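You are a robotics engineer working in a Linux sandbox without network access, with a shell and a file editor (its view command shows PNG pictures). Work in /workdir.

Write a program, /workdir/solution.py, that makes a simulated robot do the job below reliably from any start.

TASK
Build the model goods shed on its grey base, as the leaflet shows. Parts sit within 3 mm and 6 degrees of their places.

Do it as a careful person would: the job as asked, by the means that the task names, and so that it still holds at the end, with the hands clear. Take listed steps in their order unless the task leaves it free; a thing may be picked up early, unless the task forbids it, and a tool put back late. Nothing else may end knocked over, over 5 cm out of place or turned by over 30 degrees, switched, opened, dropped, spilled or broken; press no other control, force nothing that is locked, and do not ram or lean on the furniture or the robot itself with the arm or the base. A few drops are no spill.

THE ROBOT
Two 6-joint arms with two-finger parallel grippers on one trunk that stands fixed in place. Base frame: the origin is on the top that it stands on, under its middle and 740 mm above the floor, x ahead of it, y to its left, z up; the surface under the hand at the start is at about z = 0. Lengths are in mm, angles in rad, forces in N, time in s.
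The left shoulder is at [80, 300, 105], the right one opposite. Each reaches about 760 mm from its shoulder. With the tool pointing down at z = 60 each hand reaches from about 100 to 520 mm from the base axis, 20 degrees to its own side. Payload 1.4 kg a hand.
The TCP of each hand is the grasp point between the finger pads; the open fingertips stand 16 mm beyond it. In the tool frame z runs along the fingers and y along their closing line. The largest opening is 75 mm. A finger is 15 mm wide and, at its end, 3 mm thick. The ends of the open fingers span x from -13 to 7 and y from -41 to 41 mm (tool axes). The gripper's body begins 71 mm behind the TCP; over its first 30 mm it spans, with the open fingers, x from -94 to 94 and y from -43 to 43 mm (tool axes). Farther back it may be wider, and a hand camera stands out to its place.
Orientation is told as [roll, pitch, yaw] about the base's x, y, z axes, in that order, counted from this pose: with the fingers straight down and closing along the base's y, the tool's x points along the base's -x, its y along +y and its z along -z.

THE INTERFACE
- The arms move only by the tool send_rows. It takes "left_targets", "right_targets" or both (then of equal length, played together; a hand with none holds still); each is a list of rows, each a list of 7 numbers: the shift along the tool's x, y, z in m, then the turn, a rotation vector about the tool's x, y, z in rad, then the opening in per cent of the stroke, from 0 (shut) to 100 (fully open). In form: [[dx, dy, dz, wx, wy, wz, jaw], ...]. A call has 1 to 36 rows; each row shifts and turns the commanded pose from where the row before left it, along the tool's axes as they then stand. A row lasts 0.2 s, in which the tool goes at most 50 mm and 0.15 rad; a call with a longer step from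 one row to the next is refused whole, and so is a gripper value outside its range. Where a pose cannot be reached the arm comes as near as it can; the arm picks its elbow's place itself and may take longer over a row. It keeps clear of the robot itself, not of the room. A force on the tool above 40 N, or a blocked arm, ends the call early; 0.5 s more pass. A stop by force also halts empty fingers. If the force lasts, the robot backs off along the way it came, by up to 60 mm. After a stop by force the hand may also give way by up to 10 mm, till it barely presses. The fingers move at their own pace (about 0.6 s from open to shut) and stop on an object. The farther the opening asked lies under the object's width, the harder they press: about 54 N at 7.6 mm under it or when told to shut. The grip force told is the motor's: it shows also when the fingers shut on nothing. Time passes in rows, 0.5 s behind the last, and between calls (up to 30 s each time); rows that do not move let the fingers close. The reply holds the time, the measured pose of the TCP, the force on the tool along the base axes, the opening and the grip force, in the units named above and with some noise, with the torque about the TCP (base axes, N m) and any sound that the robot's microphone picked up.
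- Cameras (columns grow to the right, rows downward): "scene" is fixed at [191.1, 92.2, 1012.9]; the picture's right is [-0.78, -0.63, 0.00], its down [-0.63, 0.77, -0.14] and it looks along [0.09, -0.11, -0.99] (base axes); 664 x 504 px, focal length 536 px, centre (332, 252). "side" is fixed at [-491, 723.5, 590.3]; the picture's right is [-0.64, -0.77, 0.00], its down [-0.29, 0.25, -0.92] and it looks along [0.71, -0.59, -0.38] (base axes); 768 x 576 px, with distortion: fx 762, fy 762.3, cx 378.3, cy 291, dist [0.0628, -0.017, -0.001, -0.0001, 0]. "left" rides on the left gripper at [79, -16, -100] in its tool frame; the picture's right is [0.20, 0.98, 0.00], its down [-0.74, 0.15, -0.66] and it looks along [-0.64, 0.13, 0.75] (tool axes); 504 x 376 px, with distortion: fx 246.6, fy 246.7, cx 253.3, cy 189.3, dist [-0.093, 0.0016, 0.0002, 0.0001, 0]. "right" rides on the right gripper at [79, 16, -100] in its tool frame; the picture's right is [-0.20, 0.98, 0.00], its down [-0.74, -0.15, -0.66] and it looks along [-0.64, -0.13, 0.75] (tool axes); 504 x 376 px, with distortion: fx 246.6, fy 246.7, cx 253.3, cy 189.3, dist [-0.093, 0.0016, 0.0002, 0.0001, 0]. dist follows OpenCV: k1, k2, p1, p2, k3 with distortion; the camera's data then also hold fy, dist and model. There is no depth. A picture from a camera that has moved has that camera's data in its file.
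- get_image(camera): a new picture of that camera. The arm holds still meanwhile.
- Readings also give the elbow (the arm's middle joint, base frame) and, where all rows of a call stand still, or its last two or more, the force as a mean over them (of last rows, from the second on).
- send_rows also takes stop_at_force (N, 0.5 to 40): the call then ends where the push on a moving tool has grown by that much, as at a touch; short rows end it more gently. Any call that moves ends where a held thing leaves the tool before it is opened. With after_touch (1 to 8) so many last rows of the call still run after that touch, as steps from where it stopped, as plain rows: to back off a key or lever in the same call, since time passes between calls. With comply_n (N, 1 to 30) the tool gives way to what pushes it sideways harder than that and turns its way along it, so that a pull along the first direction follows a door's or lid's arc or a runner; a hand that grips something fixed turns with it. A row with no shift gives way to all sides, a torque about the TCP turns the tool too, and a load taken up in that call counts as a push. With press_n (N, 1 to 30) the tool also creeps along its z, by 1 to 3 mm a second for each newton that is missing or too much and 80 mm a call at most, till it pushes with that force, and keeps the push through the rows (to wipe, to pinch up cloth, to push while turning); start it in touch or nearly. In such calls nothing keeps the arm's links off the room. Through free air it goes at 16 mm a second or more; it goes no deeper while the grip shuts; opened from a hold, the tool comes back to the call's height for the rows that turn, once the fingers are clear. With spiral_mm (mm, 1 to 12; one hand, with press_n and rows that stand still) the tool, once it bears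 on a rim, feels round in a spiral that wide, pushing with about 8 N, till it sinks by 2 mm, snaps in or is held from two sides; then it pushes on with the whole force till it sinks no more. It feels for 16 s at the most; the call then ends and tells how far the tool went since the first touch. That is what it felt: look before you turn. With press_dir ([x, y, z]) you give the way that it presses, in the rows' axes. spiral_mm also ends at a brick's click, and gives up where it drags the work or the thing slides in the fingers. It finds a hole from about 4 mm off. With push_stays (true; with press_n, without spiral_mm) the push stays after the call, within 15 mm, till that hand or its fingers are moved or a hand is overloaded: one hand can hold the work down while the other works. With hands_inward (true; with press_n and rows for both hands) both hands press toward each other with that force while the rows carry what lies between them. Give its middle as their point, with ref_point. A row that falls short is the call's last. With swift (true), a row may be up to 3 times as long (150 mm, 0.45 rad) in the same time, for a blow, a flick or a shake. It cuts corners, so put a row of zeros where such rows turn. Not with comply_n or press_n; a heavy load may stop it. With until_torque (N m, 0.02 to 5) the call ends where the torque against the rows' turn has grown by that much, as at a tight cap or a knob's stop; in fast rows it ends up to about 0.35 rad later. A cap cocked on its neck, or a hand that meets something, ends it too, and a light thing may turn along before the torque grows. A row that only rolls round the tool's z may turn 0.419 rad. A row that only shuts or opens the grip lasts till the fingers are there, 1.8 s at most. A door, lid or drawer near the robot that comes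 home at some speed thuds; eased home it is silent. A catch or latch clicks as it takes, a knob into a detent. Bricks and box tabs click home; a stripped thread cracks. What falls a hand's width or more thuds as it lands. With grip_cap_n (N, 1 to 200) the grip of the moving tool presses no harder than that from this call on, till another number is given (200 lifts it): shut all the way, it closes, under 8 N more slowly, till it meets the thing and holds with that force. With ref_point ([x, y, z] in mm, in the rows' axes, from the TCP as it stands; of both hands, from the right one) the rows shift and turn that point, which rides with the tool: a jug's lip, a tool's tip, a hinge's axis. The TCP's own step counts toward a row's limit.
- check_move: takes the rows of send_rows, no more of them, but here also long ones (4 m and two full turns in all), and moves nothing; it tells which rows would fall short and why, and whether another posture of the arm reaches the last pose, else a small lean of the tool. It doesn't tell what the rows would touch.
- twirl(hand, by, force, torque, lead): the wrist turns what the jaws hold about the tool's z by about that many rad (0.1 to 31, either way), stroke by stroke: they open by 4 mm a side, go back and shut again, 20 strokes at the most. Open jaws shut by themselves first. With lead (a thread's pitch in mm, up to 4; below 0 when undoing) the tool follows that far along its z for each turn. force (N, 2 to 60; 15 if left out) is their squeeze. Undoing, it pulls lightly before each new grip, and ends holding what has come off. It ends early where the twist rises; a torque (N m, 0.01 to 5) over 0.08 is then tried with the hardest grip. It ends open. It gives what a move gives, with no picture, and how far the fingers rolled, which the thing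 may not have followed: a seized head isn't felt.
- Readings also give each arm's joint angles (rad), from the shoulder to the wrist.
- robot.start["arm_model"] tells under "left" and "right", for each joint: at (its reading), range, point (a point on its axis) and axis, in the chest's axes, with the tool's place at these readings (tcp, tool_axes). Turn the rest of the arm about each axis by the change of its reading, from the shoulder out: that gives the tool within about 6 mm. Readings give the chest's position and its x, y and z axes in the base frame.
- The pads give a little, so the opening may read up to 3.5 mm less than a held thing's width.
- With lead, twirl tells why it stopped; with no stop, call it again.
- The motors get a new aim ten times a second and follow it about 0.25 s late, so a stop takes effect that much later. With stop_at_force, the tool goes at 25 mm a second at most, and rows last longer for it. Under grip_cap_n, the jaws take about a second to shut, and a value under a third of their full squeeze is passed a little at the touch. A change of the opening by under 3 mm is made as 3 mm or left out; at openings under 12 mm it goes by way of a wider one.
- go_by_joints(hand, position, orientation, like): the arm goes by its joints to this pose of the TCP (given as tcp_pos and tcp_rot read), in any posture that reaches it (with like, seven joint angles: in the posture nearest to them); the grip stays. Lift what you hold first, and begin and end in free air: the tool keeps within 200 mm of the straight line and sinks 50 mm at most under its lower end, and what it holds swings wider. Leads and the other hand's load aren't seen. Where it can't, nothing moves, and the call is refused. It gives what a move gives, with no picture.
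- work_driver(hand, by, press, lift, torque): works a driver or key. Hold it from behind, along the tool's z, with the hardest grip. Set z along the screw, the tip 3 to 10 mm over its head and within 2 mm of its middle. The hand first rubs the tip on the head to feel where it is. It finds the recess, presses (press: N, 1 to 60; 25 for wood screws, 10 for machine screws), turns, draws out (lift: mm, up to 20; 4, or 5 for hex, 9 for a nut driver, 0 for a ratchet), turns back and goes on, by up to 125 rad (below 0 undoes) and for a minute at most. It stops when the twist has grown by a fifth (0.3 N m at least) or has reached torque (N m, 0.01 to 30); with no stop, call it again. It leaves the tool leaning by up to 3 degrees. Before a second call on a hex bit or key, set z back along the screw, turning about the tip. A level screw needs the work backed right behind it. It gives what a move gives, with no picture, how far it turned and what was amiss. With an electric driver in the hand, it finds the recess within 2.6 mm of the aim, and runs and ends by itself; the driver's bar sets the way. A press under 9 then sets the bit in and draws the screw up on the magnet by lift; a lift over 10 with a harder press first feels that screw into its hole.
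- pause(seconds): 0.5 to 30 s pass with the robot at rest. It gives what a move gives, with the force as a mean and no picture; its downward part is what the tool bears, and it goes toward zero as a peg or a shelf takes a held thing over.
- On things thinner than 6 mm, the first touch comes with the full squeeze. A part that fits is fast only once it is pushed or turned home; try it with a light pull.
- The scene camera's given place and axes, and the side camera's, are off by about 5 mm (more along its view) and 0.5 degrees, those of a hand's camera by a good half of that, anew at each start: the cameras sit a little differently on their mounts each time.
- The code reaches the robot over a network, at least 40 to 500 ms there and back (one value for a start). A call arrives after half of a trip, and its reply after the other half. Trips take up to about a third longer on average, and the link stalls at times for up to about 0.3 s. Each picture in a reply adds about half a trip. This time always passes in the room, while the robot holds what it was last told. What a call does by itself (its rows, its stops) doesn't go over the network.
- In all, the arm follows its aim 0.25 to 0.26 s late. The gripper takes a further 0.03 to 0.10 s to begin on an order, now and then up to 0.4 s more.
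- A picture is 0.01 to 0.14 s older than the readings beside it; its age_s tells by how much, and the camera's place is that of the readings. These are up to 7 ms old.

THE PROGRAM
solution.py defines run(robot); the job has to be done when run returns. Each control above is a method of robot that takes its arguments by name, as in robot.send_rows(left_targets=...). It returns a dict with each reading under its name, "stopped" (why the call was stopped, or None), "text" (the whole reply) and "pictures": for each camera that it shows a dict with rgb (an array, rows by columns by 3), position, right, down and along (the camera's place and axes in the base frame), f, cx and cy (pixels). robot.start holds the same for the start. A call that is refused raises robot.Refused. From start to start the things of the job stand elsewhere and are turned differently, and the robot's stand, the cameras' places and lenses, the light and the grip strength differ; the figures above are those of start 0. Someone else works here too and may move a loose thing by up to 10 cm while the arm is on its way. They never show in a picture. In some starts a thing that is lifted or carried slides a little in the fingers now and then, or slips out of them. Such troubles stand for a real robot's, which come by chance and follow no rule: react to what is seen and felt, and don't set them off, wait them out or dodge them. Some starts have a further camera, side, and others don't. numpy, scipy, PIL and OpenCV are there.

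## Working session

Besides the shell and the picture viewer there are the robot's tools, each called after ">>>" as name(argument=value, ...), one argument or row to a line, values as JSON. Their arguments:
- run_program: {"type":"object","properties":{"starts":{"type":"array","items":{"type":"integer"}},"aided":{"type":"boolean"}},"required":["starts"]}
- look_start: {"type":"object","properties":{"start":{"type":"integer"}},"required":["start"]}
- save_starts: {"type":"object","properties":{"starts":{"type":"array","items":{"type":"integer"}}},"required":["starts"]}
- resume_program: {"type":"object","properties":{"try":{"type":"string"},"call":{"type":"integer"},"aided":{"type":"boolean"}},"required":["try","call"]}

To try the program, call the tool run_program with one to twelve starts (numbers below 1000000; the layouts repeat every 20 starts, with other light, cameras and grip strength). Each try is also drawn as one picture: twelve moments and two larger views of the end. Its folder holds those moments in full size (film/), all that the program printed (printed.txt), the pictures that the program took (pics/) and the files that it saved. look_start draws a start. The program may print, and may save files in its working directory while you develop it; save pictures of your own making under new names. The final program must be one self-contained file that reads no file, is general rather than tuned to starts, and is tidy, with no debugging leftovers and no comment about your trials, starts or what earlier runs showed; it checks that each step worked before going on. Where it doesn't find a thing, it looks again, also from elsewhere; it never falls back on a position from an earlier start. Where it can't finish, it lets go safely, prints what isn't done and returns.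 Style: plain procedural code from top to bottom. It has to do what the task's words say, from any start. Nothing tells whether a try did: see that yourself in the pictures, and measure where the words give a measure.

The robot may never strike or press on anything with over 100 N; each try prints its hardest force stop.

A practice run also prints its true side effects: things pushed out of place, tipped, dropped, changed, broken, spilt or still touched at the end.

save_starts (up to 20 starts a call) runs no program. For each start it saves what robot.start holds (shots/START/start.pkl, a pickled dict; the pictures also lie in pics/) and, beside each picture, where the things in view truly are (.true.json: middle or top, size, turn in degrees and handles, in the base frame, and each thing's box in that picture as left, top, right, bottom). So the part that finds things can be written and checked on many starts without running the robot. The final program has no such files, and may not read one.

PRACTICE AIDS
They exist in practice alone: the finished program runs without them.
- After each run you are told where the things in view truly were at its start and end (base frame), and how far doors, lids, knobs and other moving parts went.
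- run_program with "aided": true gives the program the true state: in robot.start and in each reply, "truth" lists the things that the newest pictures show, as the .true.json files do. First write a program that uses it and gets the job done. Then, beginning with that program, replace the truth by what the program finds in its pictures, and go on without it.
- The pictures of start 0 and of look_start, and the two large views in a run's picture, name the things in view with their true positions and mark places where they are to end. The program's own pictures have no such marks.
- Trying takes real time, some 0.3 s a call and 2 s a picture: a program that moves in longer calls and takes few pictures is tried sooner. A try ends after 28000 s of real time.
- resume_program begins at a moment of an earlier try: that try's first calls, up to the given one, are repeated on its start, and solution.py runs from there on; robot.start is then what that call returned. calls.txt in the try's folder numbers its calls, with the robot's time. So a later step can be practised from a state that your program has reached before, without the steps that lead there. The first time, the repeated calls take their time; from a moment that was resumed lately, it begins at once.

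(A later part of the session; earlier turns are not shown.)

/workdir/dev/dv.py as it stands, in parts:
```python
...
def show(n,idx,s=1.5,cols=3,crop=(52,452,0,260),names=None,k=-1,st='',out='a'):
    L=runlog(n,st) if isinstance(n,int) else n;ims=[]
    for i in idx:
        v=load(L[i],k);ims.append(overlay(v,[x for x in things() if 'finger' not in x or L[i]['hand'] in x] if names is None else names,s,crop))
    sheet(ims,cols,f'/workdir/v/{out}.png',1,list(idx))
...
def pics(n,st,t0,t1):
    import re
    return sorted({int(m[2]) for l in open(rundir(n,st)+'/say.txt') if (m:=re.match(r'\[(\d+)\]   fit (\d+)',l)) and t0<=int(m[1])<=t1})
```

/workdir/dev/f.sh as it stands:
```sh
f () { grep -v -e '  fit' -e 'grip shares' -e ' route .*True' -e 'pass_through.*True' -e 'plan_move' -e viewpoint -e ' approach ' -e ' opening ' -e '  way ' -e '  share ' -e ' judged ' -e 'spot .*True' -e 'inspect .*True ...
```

>>> run_program(
  starts=[21000,21002,21003,21004,21005,21007,21009,21014],
)

```text
start 21000: the program ran to its end; ended at 1584 s after 634 calls; force stops 0; side effects: none; picture: runs/043_start21000/film.png
truly, at the start (base frame, mm): goods shed base middle [387.0, -42.0, 10.0], turned 100.0 degrees; grooved timber post middle [260.0, -227.0, 41.0], turned -90.0 degrees; grooved timber post middle [260.0, -275.0, 41.0], turned -90.0 degrees; grooved timber post middle [260.0, -323.0, 41.0], turned -90.0 degrees; grooved timber post middle [310.0, -227.0, 41.0], turned -90.0 degrees; grooved timber post middle [310.0, -275.0, 41.0], turned -90.0 degrees; grooved timber post middle [310.0, -323.0, 41.0], turned -90.0 degrees; door panel middle [261.0, 127.0, 35.0], turned -90.0 degrees; window panel middle [307.0, 127.0, 35.0], turned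 -90.0 degrees; window panel middle [353.0, 127.0, 35.0], turned -90.0 degrees; plain brick panel middle [399.0, 127.0, 35.0], turned -90.0 degrees; plastered partition middle [261.0, 217.0, 50.0], turned -90.0 degrees; brick gable middle [330.0, 217.0, 50.0], turned -90.0 degrees; brick gable middle [400.0, 217.0, 50.0], turned -90.0 degrees; ridge beam middle [136.0, 150.0, 8.0], turned 77.0 degrees; slate roof middle [436.0, -303.0, 26.0], turned -77.0 degrees
truly, at the end (base frame, mm): goods shed base middle [387.0, -42.0, 10.0], turned 100.0 degrees; grooved timber post middle [349.0, -59.0, 42.0], turned -80.0 degrees; grooved timber post middle [416.0, 22.0, 42.0], turned -170.0 degrees; grooved timber post middle [337.0, 8.0, 42.0], turned 10.0 degrees; grooved timber post middle [440.0, -112.0, 42.0], turned -169.0 degrees; grooved timber post middle [361.0, -126.0, 42.0], turned -170.0 degrees; grooved timber post middle [490.0, -28.0, 14.0], turned 171.0 degrees; door panel middle [490.0, -69.0, 5.0], turned -82.0 degrees; window panel middle [343.0, -26.0, 49.0], turned -80.0 degrees; window panel middle [421.0, -13.0, 49.0], turned 100.0 degrees; plain brick panel middle [355.0, -93.0, 49.0], turned -79.0 degrees; plastered partition middle [389.0, -58.0, 64.0], turned 179.0 degrees; brick gable middle [400.0, -119.0, 64.0], turned -170.0 degrees; brick gable middle [376.0, 15.0, 64.0], turned 10.0 degrees; ridge beam middle [136.0, 150.0, 8.0], turned 77.0 degrees; slate roof middle [436.0, -303.0, 26.0], turned -77.0 degrees
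Not done: post 3, partition, plain, door, beam, roof, chimney, vent, barrel, pot

start 21002: the program ran to its end; ended at 2308 s after 913 calls; force stops 0; side effects: none; picture: runs/043_start21002/film.png
truly, at the start (base frame, mm): goods shed base middle [338.0, -79.0, 10.0], turned -169.0 degrees; grooved timber post middle [210.0, -227.0, 41.0], turned -90.0 degrees; grooved timber post middle [210.0, -275.0, 41.0], turned -90.0 degrees; grooved timber post middle [210.0, -323.0, 41.0], turned -90.0 degrees; grooved timber post middle [260.0, -227.0, 41.0], turned -90.0 degrees; grooved timber post middle [260.0, -275.0, 41.0], turned -90.0 degrees; grooved timber post middle [260.0, -323.0, 41.0], turned -90.0 degrees; door panel middle [211.0, 127.0, 35.0], turned -90.0 degrees; window panel middle [257.0, 127.0, 35.0], turned -90.0 degrees; window panel middle [303.0, 127.0, 35.0], turned -90.0 degrees; plain brick panel middle [349.0, 127.0, 35.0], turned -90.0 degrees; plastered partition middle [211.0, 217.0, 50.0], turned -90.0 degrees; brick gable middle [280.0, 217.0, 50.0], turned -90.0 degrees; brick gable middle [350.0, 217.0, 50.0], turned -90.0 degrees; ridge beam middle [405.0, 216.0, 8.0], turned 98.0 degrees; slate roof middle [398.0, -280.0, 26.0], turned 102.0 degrees
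truly, at the end (base frame, mm): goods shed base middle [338.0, -79.0, 10.0], turned -169.0 degrees; grooved timber post middle [355.0, -117.0, 42.0], turned -79.0 degrees; grooved timber post middle [273.0, -50.0, 42.0], turned -80.0 degrees; grooved timber post middle [288.0, -129.0, 42.0], turned 11.0 degrees; grooved timber post middle [407.0, -25.0, 42.0], turned -79.0 degrees; grooved timber post middle [422.0, -104.0, 42.0], turned 11.0 degrees; grooved timber post middle [340.0, -38.0, 42.0], turned 11.0 degrees; door panel middle [374.0, -32.0, 49.0], turned -169.0 degrees; window panel middle [321.0, -123.0, 49.0], turned 11.0 degrees; window panel middle [306.0, -44.0, 49.0], turned 11.0 degrees; plain brick panel middle [389.0, -110.0, 49.0], turned -169.0 degrees; plastered partition middle [348.0, -76.0, 64.0], turned -80.0 degrees; brick gable middle [415.0, -64.0, 64.0], turned 101.0 degrees; brick gable middle [280.0, -89.0, 64.0], turned -79.0 degrees; ridge beam middle [360.0, -74.0, 106.0], turned 10.0 degrees; slate roof middle [347.0, -77.0, 101.0], turned -170.0 degrees
The shed is built.

start 21003: the program ran to its end; ended at 1024 s after 343 calls; force stops 0; side effects: none; picture: runs/043_start21003/film.png
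truly, at the start (base frame, mm): goods shed base middle [248.0, -43.0, 10.0], turned -112.0 degrees; grooved timber post middle [260.0, -227.0, 41.0], turned -90.0 degrees; grooved timber post middle [260.0, -275.0, 41.0], turned -90.0 degrees; grooved timber post middle [260.0, -323.0, 41.0], turned -90.0 degrees; grooved timber post middle [310.0, -227.0, 41.0], turned -90.0 degrees; grooved timber post middle [310.0, -275.0, 41.0], turned -90.0 degrees; grooved timber post middle [310.0, -323.0, 41.0], turned -90.0 degrees; door panel middle [261.0, 127.0, 35.0], turned -90.0 degrees; window panel middle [307.0, 127.0, 35.0], turned -90.0 degrees; window panel middle [353.0, 127.0, 35.0], turned -90.0 degrees; plain brick panel middle [399.0, 127.0, 35.0], turned -90.0 degrees; plastered partition middle [261.0, 217.0, 50.0], turned -90.0 degrees; brick gable middle [330.0, 217.0, 50.0], turned -90.0 degrees; brick gable middle [400.0, 217.0, 50.0], turned -90.0 degrees; ridge beam middle [566.0, 231.0, 8.0], turned -169.0 degrees; slate roof middle [411.0, -306.0, 26.0], turned -104.0 degrees
truly, at the end (base frame, mm): goods shed base middle [248.0, -43.0, 10.0], turned -112.0 degrees; grooved timber post middle [289.0, -48.0, 42.0], turned -22.0 degrees; grooved timber post middle [189.0, -82.0, 42.0], turned 68.0 degrees; grooved timber post middle [263.0, -111.0, 42.0], turned -22.0 degrees; grooved timber post middle [239.0, 45.0, 42.0], turned 68.0 degrees; grooved timber post middle [313.0, 14.0, 43.0], turned -22.0 degrees; grooved timber post middle [214.0, -18.0, 42.0], turned 158.0 degrees; door panel middle [258.0, 127.0, 34.0], turned -90.0 degrees; window panel middle [307.0, 127.0, 35.0], turned -90.0 degrees; window panel middle [353.0, 127.0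, 35.0], turned -90.0 degrees; plain brick panel middle [399.0, 127.0, 35.0], turned -90.0 degrees; plastered partition middle [252.0, -33.0, 64.0], turned -21.0 degrees; brick gable middle [304.0, 38.0, 54.0], turned -1.0 degrees; brick gable middle [400.0, 217.0, 50.0], turned -90.0 degrees; ridge beam middle [566.0, 231.0, 8.0], turned -169.0 degrees; slate roof middle [411.0, -306.0, 26.0], turned -104.0 degrees
Not done: post 2, gable 1, gable 2, plain, window 1, door, window 2, beam, roof, chimney, vent, barrel, pot

start 21004: the program ran to its end; ended at 911 s after 338 calls; force stops 0; side effects: none; picture: runs/043_start21004/film.png
truly, at the start (base frame, mm): goods shed base middle [319.0, -47.0, 10.0], turned -105.0 degrees; grooved timber post middle [260.0, -227.0, 41.0], turned -90.0 degrees; grooved timber post middle [260.0, -275.0, 41.0], turned -90.0 degrees; grooved timber post middle [260.0, -323.0, 41.0], turned -90.0 degrees; grooved timber post middle [310.0, -227.0, 41.0], turned -90.0 degrees; grooved timber post middle [310.0, -275.0, 41.0], turned -90.0 degrees; grooved timber post middle [310.0, -323.0, 41.0], turned -90.0 degrees; door panel middle [261.0, 127.0, 35.0], turned -90.0 degrees; window panel middle [307.0, 127.0, 35.0], turned -90.0 degrees; window panel middle [353.0, 127.0, 35.0], turned -90.0 degrees; plain brick panel middle [399.0, 127.0, 35.0], turned -90.0 degrees; plastered partition middle [261.0, 217.0, 50.0], turned -90.0 degrees; brick gable middle [330.0, 217.0, 50.0], turned -90.0 degrees; brick gable middle [400.0, 217.0, 50.0], turned -90.0 degrees; ridge beam middle [503.0, 195.0, 8.0], turned -61.0 degrees; slate roof middle [435.0, -278.0, 26.0], turned -95.0 degrees
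truly, at the end (base frame, mm): goods shed base middle [320.0, -47.0, 10.0], turned -105.0 degrees; grooved timber post middle [361.0, -47.0, 42.0], turned -105.0 degrees; grooved timber post middle [266.0, -93.0, 42.0], turned -15.0 degrees; grooved timber post middle [343.0, -113.0, 42.0], turned -105.0 degrees; grooved timber post middle [300.0, 39.0, 42.0], turned 75.0 degrees; grooved timber post middle [378.0, 19.0, 42.0], turned 75.0 degrees; grooved timber post middle [283.0, -27.0, 42.0], turned -15.0 degrees; door panel middle [261.0, 127.0, 35.0], turned -90.0 degrees; window panel middle [307.0, 127.0, 35.0], turned -90.0 degrees; window panel middle [353.0, 127.0, 35.0], turned -90.0 degrees; plain brick panel middle [399.0, 126.0, 35.0], turned -90.0 degrees; plastered partition middle [323.0, -37.0, 64.0], turned -15.0 degrees; brick gable middle [339.0, 29.0, 64.0], turned 165.0 degrees; brick gable middle [363.0, 208.0, 17.0], turned -81.0 degrees; ridge beam middle [503.0, 195.0, 8.0], turned -61.0 degrees; slate roof middle [435.0, -278.0, 26.0], turned -95.0 degrees
Not done: gable 2, plain, window 1, door, window 2, beam, roof, chimney, vent, barrel, pot

start 21005: the program ran to its end; ended at 1611 s after 632 calls; force stops 0; side effects: none; picture: runs/043_start21005/film.png
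truly, at the start (base frame, mm): goods shed base middle [322.0, -41.0, 10.0], turned -160.0 degrees; grooved timber post middle [260.0, -227.0, 41.0], turned -90.0 degrees; grooved timber post middle [260.0, -275.0, 41.0], turned -90.0 degrees; grooved timber post middle [260.0, -323.0, 41.0], turned -90.0 degrees; grooved timber post middle [310.0, -227.0, 41.0], turned -90.0 degrees; grooved timber post middle [310.0, -275.0, 41.0], turned -90.0 degrees; grooved timber post middle [310.0, -323.0, 41.0], turned -90.0 degrees; door panel middle [261.0, 127.0, 35.0], turned -90.0 degrees; window panel middle [307.0, 127.0, 35.0], turned -90.0 degrees; window panel middle [353.0, 127.0, 35.0], turned -90.0 degrees; plain brick panel middle [399.0, 127.0, 35.0], turned -90.0 degrees; plastered partition middle [261.0, 217.0, 50.0], turned -90.0 degrees; brick gable middle [330.0, 217.0, 50.0], turned -90.0 degrees; brick gable middle [400.0, 217.0, 50.0], turned -90.0 degrees; ridge beam middle [547.0, 249.0, 8.0], turned 23.0 degrees; slate roof middle [431.0, -304.0, 26.0], turned -90.0 degrees
truly, at the end (base frame, mm): goods shed base middle [322.0, -41.0, 10.0], turned -160.0 degrees; grooved timber post middle [345.0, -75.0, 42.0], turned 110.0 degrees; grooved timber post middle [253.0, -23.0, 42.0], turned 20.0 degrees; grooved timber post middle [281.0, -98.0, 42.0], turned 20.0 degrees; grooved timber post middle [382.0, 23.0, 42.0], turned 20.0 degrees; grooved timber post middle [409.0, -52.0, 42.0], turned 110.0 degrees; grooved timber post middle [318.0, 0.0, 42.0], turned 111.0 degrees; door panel middle [350.0, 11.0, 49.0], turned -160.0 degrees; window panel middle [313.0, -87.0, 49.0], turned -160.0 degrees; window panel middle [285.0, -12.0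, 49.0], turned -160.0 degrees; plain brick panel middle [377.0, -63.0, 49.0], turned 20.0 degrees; plastered partition middle [331.0, -38.0, 64.0], turned -70.0 degrees; brick gable middle [396.0, -14.0, 64.0], turned -70.0 degrees; brick gable middle [267.0, -61.0, 64.0], turned 110.0 degrees; ridge beam middle [333.0, -37.0, 106.0], turned 20.0 degrees; slate roof middle [326.0, -38.0, 105.0], turned -160.0 degrees
Not done: post 2, post 3, post 4, partition, gable 1, plain, window 1, door, beam, roof, chimney, vent, barrel, pot

start 21007: the program ran to its end; ended at 1998 s after 839 calls; force stops 0; side effects: none; picture: runs/043_start21007/film.png
truly, at the start (base frame, mm): goods shed base middle [259.0, 3.0, 10.0], turned -76.0 degrees; grooved timber post middle [260.0, -177.0, 41.0], turned -90.0 degrees; grooved timber post middle [260.0, -225.0, 41.0], turned -90.0 degrees; grooved timber post middle [260.0, -273.0, 41.0], turned -90.0 degrees; grooved timber post middle [310.0, -177.0, 41.0], turned -90.0 degrees; grooved timber post middle [310.0, -225.0, 41.0], turned -90.0 degrees; grooved timber post middle [310.0, -273.0, 41.0], turned -90.0 degrees; door panel middle [261.0, 177.0, 35.0], turned -90.0 degrees; window panel middle [307.0, 177.0, 35.0], turned -90.0 degrees; window panel middle [353.0, 177.0, 35.0], turned -90.0 degrees; plain brick panel middle [399.0, 177.0, 35.0], turned -90.0 degrees; plastered partition middle [261.0, 267.0, 50.0], turned -90.0 degrees; brick gable middle [330.0, 267.0, 50.0], turned -90.0 degrees; brick gable middle [400.0, 267.0, 50.0], turned -90.0 degrees; ridge beam middle [476.0, 180.0, 8.0], turned 97.0 degrees; slate roof middle [423.0, -244.0, 26.0], turned -90.0 degrees
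truly, at the end (base frame, mm): goods shed base middle [259.0, 3.0, 10.0], turned -76.0 degrees; grooved timber post middle [295.0, 23.0, 42.0], turned -76.0 degrees; grooved timber post middle [235.0, -63.0, 42.0], turned 14.0 degrees; grooved timber post middle [312.0, -43.0, 42.0], turned -76.0 degrees; grooved timber post middle [201.0, 69.0, 42.0], turned 14.0 degrees; grooved timber post middle [279.0, 89.0, 42.0], turned 14.0 degrees; grooved timber post middle [218.0, 3.0, 42.0], turned 105.0 degrees; door panel middle [209.0, 37.0, 49.0], turned -75.0 degrees; window panel middle [304.0, -10.0, 49.0], turned -76.0 degrees; window panel middle [227.0, -29.0, 49.0], turned -76.0 degrees; plain brick panel middle [287.0, 56.0, 49.0], turned -76.0 degrees; plastered partition middle [257.0, 13.0, 64.0], turned 14.0 degrees; brick gable middle [239.0, 79.0, 64.0], turned -166.0 degrees; brick gable middle [274.0, -53.0, 64.0], turned 14.0 degrees; ridge beam middle [257.0, 13.0, 106.0], turned -75.0 degrees; slate roof middle [257.0, 13.0, 101.0], turned -75.0 degrees
The shed is built.

start 21009: the program ran to its end; ended at 1669 s after 682 calls; force stops 0; side effects: none; picture: runs/043_start21009/film.png
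truly, at the start (base frame, mm): goods shed base middle [298.0, -68.0, 10.0], turned -90.0 degrees; grooved timber post middle [260.0, -227.0, 41.0], turned -90.0 degrees; grooved timber post middle [260.0, -275.0, 41.0], turned -90.0 degrees; grooved timber post middle [260.0, -323.0, 41.0], turned -90.0 degrees; grooved timber post middle [310.0, -227.0, 41.0], turned -90.0 degrees; grooved timber post middle [310.0, -275.0, 41.0], turned -90.0 degrees; grooved timber post middle [310.0, -323.0, 41.0], turned -90.0 degrees; door panel middle [261.0, 127.0, 35.0], turned -90.0 degrees; window panel middle [307.0, 127.0, 35.0], turned -90.0 degrees; window panel middle [353.0, 127.0, 35.0], turned -90.0 degrees; plain brick panel middle [399.0, 127.0, 35.0], turned -90.0 degrees; plastered partition middle [261.0, 217.0, 50.0], turned -90.0 degrees; brick gable middle [330.0, 217.0, 50.0], turned -90.0 degrees; brick gable middle [400.0, 217.0, 50.0], turned -90.0 degrees; ridge beam middle [518.0, 237.0, 8.0], turned 52.0 degrees; slate roof middle [423.0, -294.0, 26.0], turned -93.0 degrees
truly, at the end (base frame, mm): goods shed base middle [298.0, -69.0, 10.0], turned -90.0 degrees; grooved timber post middle [337.0, -58.0, 42.0], turned -90.0 degrees; grooved timber post middle [258.0, -127.0, 42.0], turned 1.0 degrees; grooved timber post middle [338.0, -126.0, 42.0], turned 1.0 degrees; grooved timber post middle [257.0, 10.0, 42.0], turned 0.0 degrees; grooved timber post middle [337.0, 10.0, 42.0], turned -90.0 degrees; grooved timber post middle [258.0, -58.0, 42.0], turned 90.0 degrees; door panel middle [257.0, -24.0, 49.0], turned -90.0 degrees; window panel middle [337.0, -93.0, 49.0], turned -90.0 degrees; window panel middle [257.0, -92.0, 49.0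], turned -90.0 degrees; plain brick panel middle [337.0, -24.0, 49.0], turned -90.0 degrees; plastered partition middle [297.0, -58.0, 64.0], turned 0.0 degrees; brick gable middle [297.0, 10.0, 64.0], turned 0.0 degrees; brick gable middle [298.0, -127.0, 64.0], turned 0.0 degrees; ridge beam middle [297.0, -58.0, 106.0], turned -90.0 degrees; slate roof middle [297.0, -59.0, 101.0], turned -90.0 degrees
The shed is built.

start 21014: the program ran to its end; ended at 2095 s after 789 calls; force stops 0; side effects: none; picture: runs/043_start21014/film.png
truly, at the start (base frame, mm): goods shed base middle [334.0, -56.0, 10.0], turned -105.0 degrees; grooved timber post middle [210.0, -227.0, 41.0], turned -90.0 degrees; grooved timber post middle [210.0, -275.0, 41.0], turned -90.0 degrees; grooved timber post middle [210.0, -323.0, 41.0], turned -90.0 degrees; grooved timber post middle [260.0, -227.0, 41.0], turned -90.0 degrees; grooved timber post middle [260.0, -275.0, 41.0], turned -90.0 degrees; grooved timber post middle [260.0, -323.0, 41.0], turned -90.0 degrees; door panel middle [211.0, 127.0, 35.0], turned -90.0 degrees; window panel middle [257.0, 127.0, 35.0], turned -90.0 degrees; window panel middle [303.0, 127.0, 35.0], turned -90.0 degrees; plain brick panel middle [349.0, 127.0, 35.0], turned -90.0 degrees; plastered partition middle [211.0, 217.0, 50.0], turned -90.0 degrees; brick gable middle [280.0, 217.0, 50.0], turned -90.0 degrees; brick gable middle [350.0, 217.0, 50.0], turned -90.0 degrees; ridge beam middle [400.0, 159.0, 8.0], turned 77.0 degrees; slate roof middle [409.0, -312.0, 26.0], turned -91.0 degrees
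truly, at the end (base frame, mm): goods shed base middle [334.0, -56.0, 10.0], turned -105.0 degrees; grooved timber post middle [280.0, -102.0, 42.0], turned -105.0 degrees; grooved timber post middle [358.0, -122.0, 42.0], turned -105.0 degrees; grooved timber post middle [316.0, 30.0, 42.0], turned -105.0 degrees; grooved timber post middle [393.0, 9.0, 42.0], turned -105.0 degrees; grooved timber post middle [298.0, -36.0, 42.0], turned -15.0 degrees; door panel middle [308.0, -3.0, 49.0], turned -105.0 degrees; window panel middle [366.0, -90.0, 49.0], turned -105.0 degrees; window panel middle [290.0, -70.0, 49.0], turned 75.0 degrees; plain brick panel middle [384.0, -23.0, 49.0], turned -106.0 degrees; plastered partition middle [337.0, -46.0, 64.0], turned -16.0 degrees; brick gable middle [354.0, 20.0, 64.0], turned -15.0 degrees; brick gable middle [320.0, -113.0, 64.0], turned 166.0 degrees; ridge beam middle [337.0, -47.0, 106.0], turned 75.0 degrees; slate roof middle [337.0, -45.0, 101.0], turned -105.0 degrees; brick chimney middle [324.0, -93.0, 139.0], turned 75.0 degrees
The shed is built.
```

```bash
cd /workdir/dev; . f.sh; for s in 21000 21002 21003 21004 21005; do echo "== $s"; grep -e 'will drop' -e 'DROP TEST' -e 'NOTE dropped' -e 'locate.*False' ../runs/043_start$s/say.txt | cut -c1-120; done; cat films.py
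```

```text
== 21000
[0] NOTE will drop ['window 2', 'roof']
[956] NOTE DROP TEST window 2 11
[960] NOTE dropped window 2 [405.34  48.3  120.63] test
[1625] locate post 3 -> False 268.6s
== 21002
[0] NOTE will drop ['gable 1', 'window 1']
[653] NOTE DROP TEST gable 1 6
[656] NOTE dropped gable 1 [298.29 163.58 130.41] test
[981] NOTE DROP TEST window 1 15
[985] NOTE dropped window 1 [294.72 -14.42 157.9 ] test
== 21003
[0] NOTE will drop ['window 2', 'gable 1']
[691] NOTE DROP TEST gable 1 15
[696] NOTE dropped gable 1 [285.2   51.03 110.55] test
[1021] locate gable 1 -> False 322.8s
== 21004
[0] NOTE will drop ['gable 2', 'vent']
[688] NOTE DROP TEST gable 2 2
[689] NOTE dropped gable 2 [421.08 218.11 124.06] test
[941] locate gable 2 -> False 247.8s
== 21005
[0] NOTE will drop ['roof', 'window 2']
[968] NOTE DROP TEST window 2 23
[974] NOTE dropped window 2 [285.72  -1.51 109.24] test
[1228] NOTE DROP TEST roof 22
[1235] NOTE dropped roof [328.57 -37.05 127.2 ] test
[1649] locate roof -> False 411.1s
"""python films.py RUN start... : the last scene pictures side by side"""
import sys,glob,cv2,numpy as np
sys.path.insert(0,'/workdir/dev')
from camu import sheet
ims=[]
for s in sys.argv[2:]:
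    f=sorted(glob.glob(f'/workdir/runs/{int(sys.argv[1]):03d}_start{s}/pics/*scene.png'))[-1];ims.append(cv2.imread(f)[...,::-1].copy())
sheet(ims,3 if len(ims)>4 else 2,'/workdir/v/a.png',1,sys.argv[2:])
```

```bash
cd /workdir/dev; . f.sh; f ../runs/043_start21000 950 1400 170 | grep -v -e 'way ' -e carry | head -70
```

```text
[952] grip [ 0.21 0. 0.47 -0. -0.07 -0. ] [0.61 0.15 0.62 0.3 0.25 0.4 ]
[955] take left window 2 -> True 23.0s
[956] NOTE DROP TEST window 2 11
[960] NOTE dropped window 2 [405.34 48.3 120.63] test
[963] seen False [ 60.16 1.68 102.7 -0.45 3.09 -2.9 ] 104.3 [1.33 1.26 1.1 ] grip [ 0.21 0. 0.47 -0. -0.07 -0. ]
[963] insert left window 2 base -> False 7.5s
[986] found window 2 [(0.08, ([333., 121., 3.]), ([-0.27, 0.01, 0.96])), (0.07, ([326., 95., 34.]), ([-0.02, 1. , 0.09])), (0.06, ([335., 138., 24.]), ([-0.57, -0.55, 0.6
[996] found window 2 [(0.18, ([353., 121., 13.]), ([-1. , 0.01, 0. ])), (0.14, ([333., 154., 5.]), ([-0.33, -0.93, 0.13])), (0.13, ([323., 129., 6.]), ([-0.2 , -0.27, 0.9
[1014] found window 2 [(0.19, ([355., 123., 11.]), ([-1. , 0.03, 0.03])), (0.11, ([330., 158., 3.]), ([-0.27, -0.92, 0.28])), (0.04, ([349., 127., 32.]), ([-0.98, -0.1 , 
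[1034] found window 2 [(0.3, ([355., 123., 16.]), ([-1. , 0.05, 0.06])), (0.15, ([333., 153., 5.]), ([-0.32, -0.91, 0.25])), (0.11, ([320., 95., 25.]), ([ 0.09, 0.95, -0.
[1037] locate window 2 -> True 74.4s
[1037] seated? window 2 True [-139.96 -38.33 -3.36 77.01 -14.26 -11. ] [0.5 0.46 0.27 0.8 0.64 0.92]
[1049] STEP window 2 right 0.04 tilt -38 lean 0 [ 0. 9.64 56.49] 58.8 0.43 base [ 24. -40. 54.] 0
[1073] grip [-0.75 0.01 0.68 -0. -0.87 0. ] [0.87 0.15 0.84 0.3 0.85 0.4 ]
[1076] take right window 2 -> True 27.3s
[1088] seen True [-1.02 1.53 59. -0.02 5.88 0.26] 62.0 [0.25 0.62 0.31] grip [-0.86 -0. 0.06 -0.04 -0.91 0.09]
[1093] seen True [-1.19 -0.56 33.41 0.06 6.05 -0.13] 36.5 [0.2 0.59 0.27] grip [-0.84 -0.02 -0.07 -0.04 -0.91 0.14]
[1102] lowered, by readings [ 0.63 -4.67 17.31 -1.1 -0.1 -0.08] 17.5 [0. 0.] 1 missed [-0.48 -0.31]
[1105] seen True [ 0.6 -4.36 17.4 -1.25 0. -0. ] 17.5 [0.19 0.59 0.27] grip [-0.84 -0.03 -0.11 -0.04 -0.89 0.16]
[1112] lowered, by readings [ 3.13 -8.79 8.69 -2.24 -0.71 -0.22] 9.3 [0. 0.] 1 missed [-0.48 -0.31]
[1114] seen True [ 2.76 -9.58 9.42 -2.37 -0.97 0.04] 10.1 [0.19 0.6 0.27] grip [-0.88 -0.04 -0.07 -0.03 -0.89 0.17]
[1122] lowered, by readings [ 3.11 -9.61 8.81 -2.36 -0.88 0.04] 9.5 [0. 0.] 1 missed [-0.48 -0.31]
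[1124] seen True [ 2.98 -9.67 8.89 -2.35 -0.89 0.08] 9.6 [0.18 0.61 0.27] grip [-0.89 -0.06 -0.11 -0.03 -0.88 0.19]
[1139] seen True [ 0.31 -4.73 31.36 -0.31 5.56 -0.16] 34.2 [0.2 0.65 0.27] grip [-0.89 -0.06 -0.14 -0.04 -0.66 0.2 ]
[1150] lowered, by readings [ 1.47 -9.06 28.01 -2.62 -0.51 -0.12] 28.5 [0.24 0.15] 1 missed [ 0.61 -3.56]
[1152] seen True [ 2.21 -9.89 28.29 -2.65 -0.46 -0.3 ] 28.8 [0.21 0.66 0.28] grip [-0.88 -0.06 -0.19 -0.05 -0.55 0.22]
[1162] seen True [-2.08 4.15 31.3 0.81 5.98 -0.08] 34.4 [0.18 0.68 0.27] grip [-0.86 -0.07 -0.25 -0.03 -0.36 0.23]
[1170] lowered, by readings [-0.12 -1.24 16.7 -0.74 -0.14 -0.31] 16.8 [-0.19 1.86] 1 missed [ 0.54 -0.07]
[1172] seen True [-0.19 -1.6 16.68 -0.63 -0.18 -0.39] 16.8 [0.17 0.67 0.27] grip [-0.83 -0.08 -0.3 -0.02 -0.28 0.22]
[1176] lowered, by readings [ 2.15 -5.67 4.72 -1.85 -0.67 -0.19] 5.2 [-0.19 1.86] 1 missed [ 0.54 -0.07]
[1178] seen True [ 1.38 -5.65 5.16 -1.91 -0.9 0.4 ] 5.8 [0.18 0.66 0.26] grip [-0.87 -0.08 -0.22 -0.01 -0.14 0.22]
[1181] lowered, by readings [ 1.09 -5.46 5.35 -1.95 -0.52 -0.23] 5.8 [-0.19 1.86] 1 missed [ 0.54 -0.07]
[1183] seen True [ 1.4 -5.21 5.24 -1.97 -0.53 -0.17] 5.7 [0.17 0.63 0.26] grip [-0.89 -0.09 -0.21 -0.01 -0.05 0.22]
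[1183] TAPS window 2 3
[1183] insert right window 2 base -> True 107.1s
[1189] spot window 2 -> False 0.1s
[1194] spot window 2 -> False 0.1s
[1199] spot window 2 -> False 0.1s
[1199] inspect window 2 -> False 10.2s
[1221] found window 2 [(0.17, ([504., -48., 2.]), ([-0.42, -0.11, 0.9 ])), (0.16, ([474., -52., 63.]), ([ 0.35, -0.05, -0.94])), (0.12, ([502., -88., 26.]), ([-0.4 , 0.91
[1232] found window 2 [(0.28, ([480., -68., 55.]), ([ 0.48, 0.1 , -0.87])), (0.27, ([492., -91., 6.]), ([-0.15, 0.99, 0.04])), (0.22, ([513., -64., 6.]), ([-1. , -0.01, 0
[1242] found window 2 [(0.29, ([510., -86., 10.]), ([-0.77, 0.63, -0.07])), (0.2, ([507., -64., 8.]), ([-0.62, 0.06, 0.78])), (0.2, ([517., -62., 7.]), ([-1. , -0.05, 0.0
[1258] found window 2 [(0.38, ([514., -64., 5.]), ([-1. , -0.08, 0.04])), (0.27, ([503., -57., 10.]), ([-0.53, 0.15, 0.84])), (0.26, ([496., -94., 9.]), ([-0.28, 0.96, -0
[1286] found window 2 [(0.7, ([427., -27., 17.]), ([ 0.02, -0.02, 1. ])), (0.57, ([418., 5., 46.]), ([ 0.31, -0.95, 0.06])), (0.48, ([437., -54., 55.]), ([-0.3 , 0.94, -0
[1289] locate window 2 -> True 100.4s
[1289] seated? window 2 True [-13.24 -7.84 0.47 -0.16 -1.18 8.23] [0.62 0.34 0.28 0.36 0.35 0.49]
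[1290] STEP window 2 left 0.26 tilt 29 lean 0 [12. -0. 54.93] 5.5 0.88 base [ 24. -40. 54.] 0
[1306] grip [-1.48 -0. -1.09 -0. -0.22 -0. ] [0.43 0.15 0.63 0.3 0.38 0.4 ]
[1310] take left window 2 -> True 20.6s
[1316] NOTE slid [0.56 0.44 0.59 0.59 0.48 0.39] [ 1.33 -0. 1.95 -0.03 -0.84 0.07]
[1316] seen True [-2.02 -1.23 54.73 0.13 6.41 0.29] 58.0 [0.85 0.28 0.53] grip [-0.16 -0. 0.89 -0.03 -1.05 0.07]
[1319] seen True [-0.38 0.17 30.99 0.23 5.78 0.32] 34.0 [0.81 0.26 0.5 ] grip [-0.21 -0. 0.9 -0.04 -0.97 0.08]
[1325] lowered, by readings [ 0.25 1.24 12.02 -0.1 0.06 -0.17] 12.1 [0. 0.] 1 missed [ 0.42 -0.35]
[1327] seen True [ 0.28 1.29 12.28 -0.08 0.08 -0.39] 12.3 [0.79 0.25 0.51] grip [-0.23 0. 0.91 -0.06 -0.96 0.06]
[1331] lowered, by readings [-0.45 0.23 -0.74 -0.22 0.2 -0.2 ] -0.6 [0. 0.] 1 missed [ 0.42 -0.35]
[1333] seen True [-1.04 0.11 -0.93 -0.18 0.1 -0.45] -0.9 [0.77 0.25 0.53] grip [-0.26 0.01 0.94 -0.07 -0.98 0.06]
[1333] TAPS window 2 1
[1333] insert left window 2 base -> True 22.3s
[1338] spot window 2 -> False 0.1s
[1345] locate window 2 -> True 6.9s
[1345] seated? window 2 True [-1.54 0.3 0.66 -0.57 0.15 -0.38] [0.55 0.7 1.47 0.44 1.1 0.78]
[1345] build_step window 2 -> True 412.6s
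[1345] NOTE recheck post 1 False [-0.1 -0.09 0.25 -0.09 0.01 -0.18]
[1357] locate post 1 -> True 12.2s
[1357] seated? post 1 True [-0.01 0.49 0.25 -0.09 0.01 0.18] [0.21 0.3 0.09 0.07 0.07 0.63]
[1357] build_step post 1 -> True 12.2s
[1357] NOTE recheck post 3 False [-0.03 -0.12 0.17 -0.03 0.05 -0.12]
[1363] spot post 3 -> False 0.1s
[1370] spot post 3 -> False 0.1s
[1370] inspect post 3 -> False 13.0s
```

```bash
cd /workdir/dev; cat > t88.py <<'EOF'
"""python t88.py RUN START t0 t1 [max] : plain hand pictures in a time span"""
import sys
from dv import *
n,st,t0,t1=int(sys.argv[1]),sys.argv[2],int(sys.argv[3]),int(sys.argv[4]);m=int(sys.argv[5]) if len(sys.argv)>5 else 6
P=pics(n,st,t0,t1);P=P if len(P)<=m else [P[k] for k in np.linspace(0,len(P)-1,m).astype(int)];print(P)
show(n,P,1,3,(0,504,0,376),names=None if os.environ.get('O') else [],st=st)
EOF
python t88.py 43 21003 696 860 6; cp ../v/a.png ../v/b.png; python t88.py 43 21004 689 860 6;  cp ../v/a.png ../v/c.png; python t88.py 43 21005 1235 1500 6
```

```text
[66, 67, 68, 69, 70, 72]
[73, 74, 76, 77, 79, 81]
[148, 149, 150, 152, 153, 155]
```

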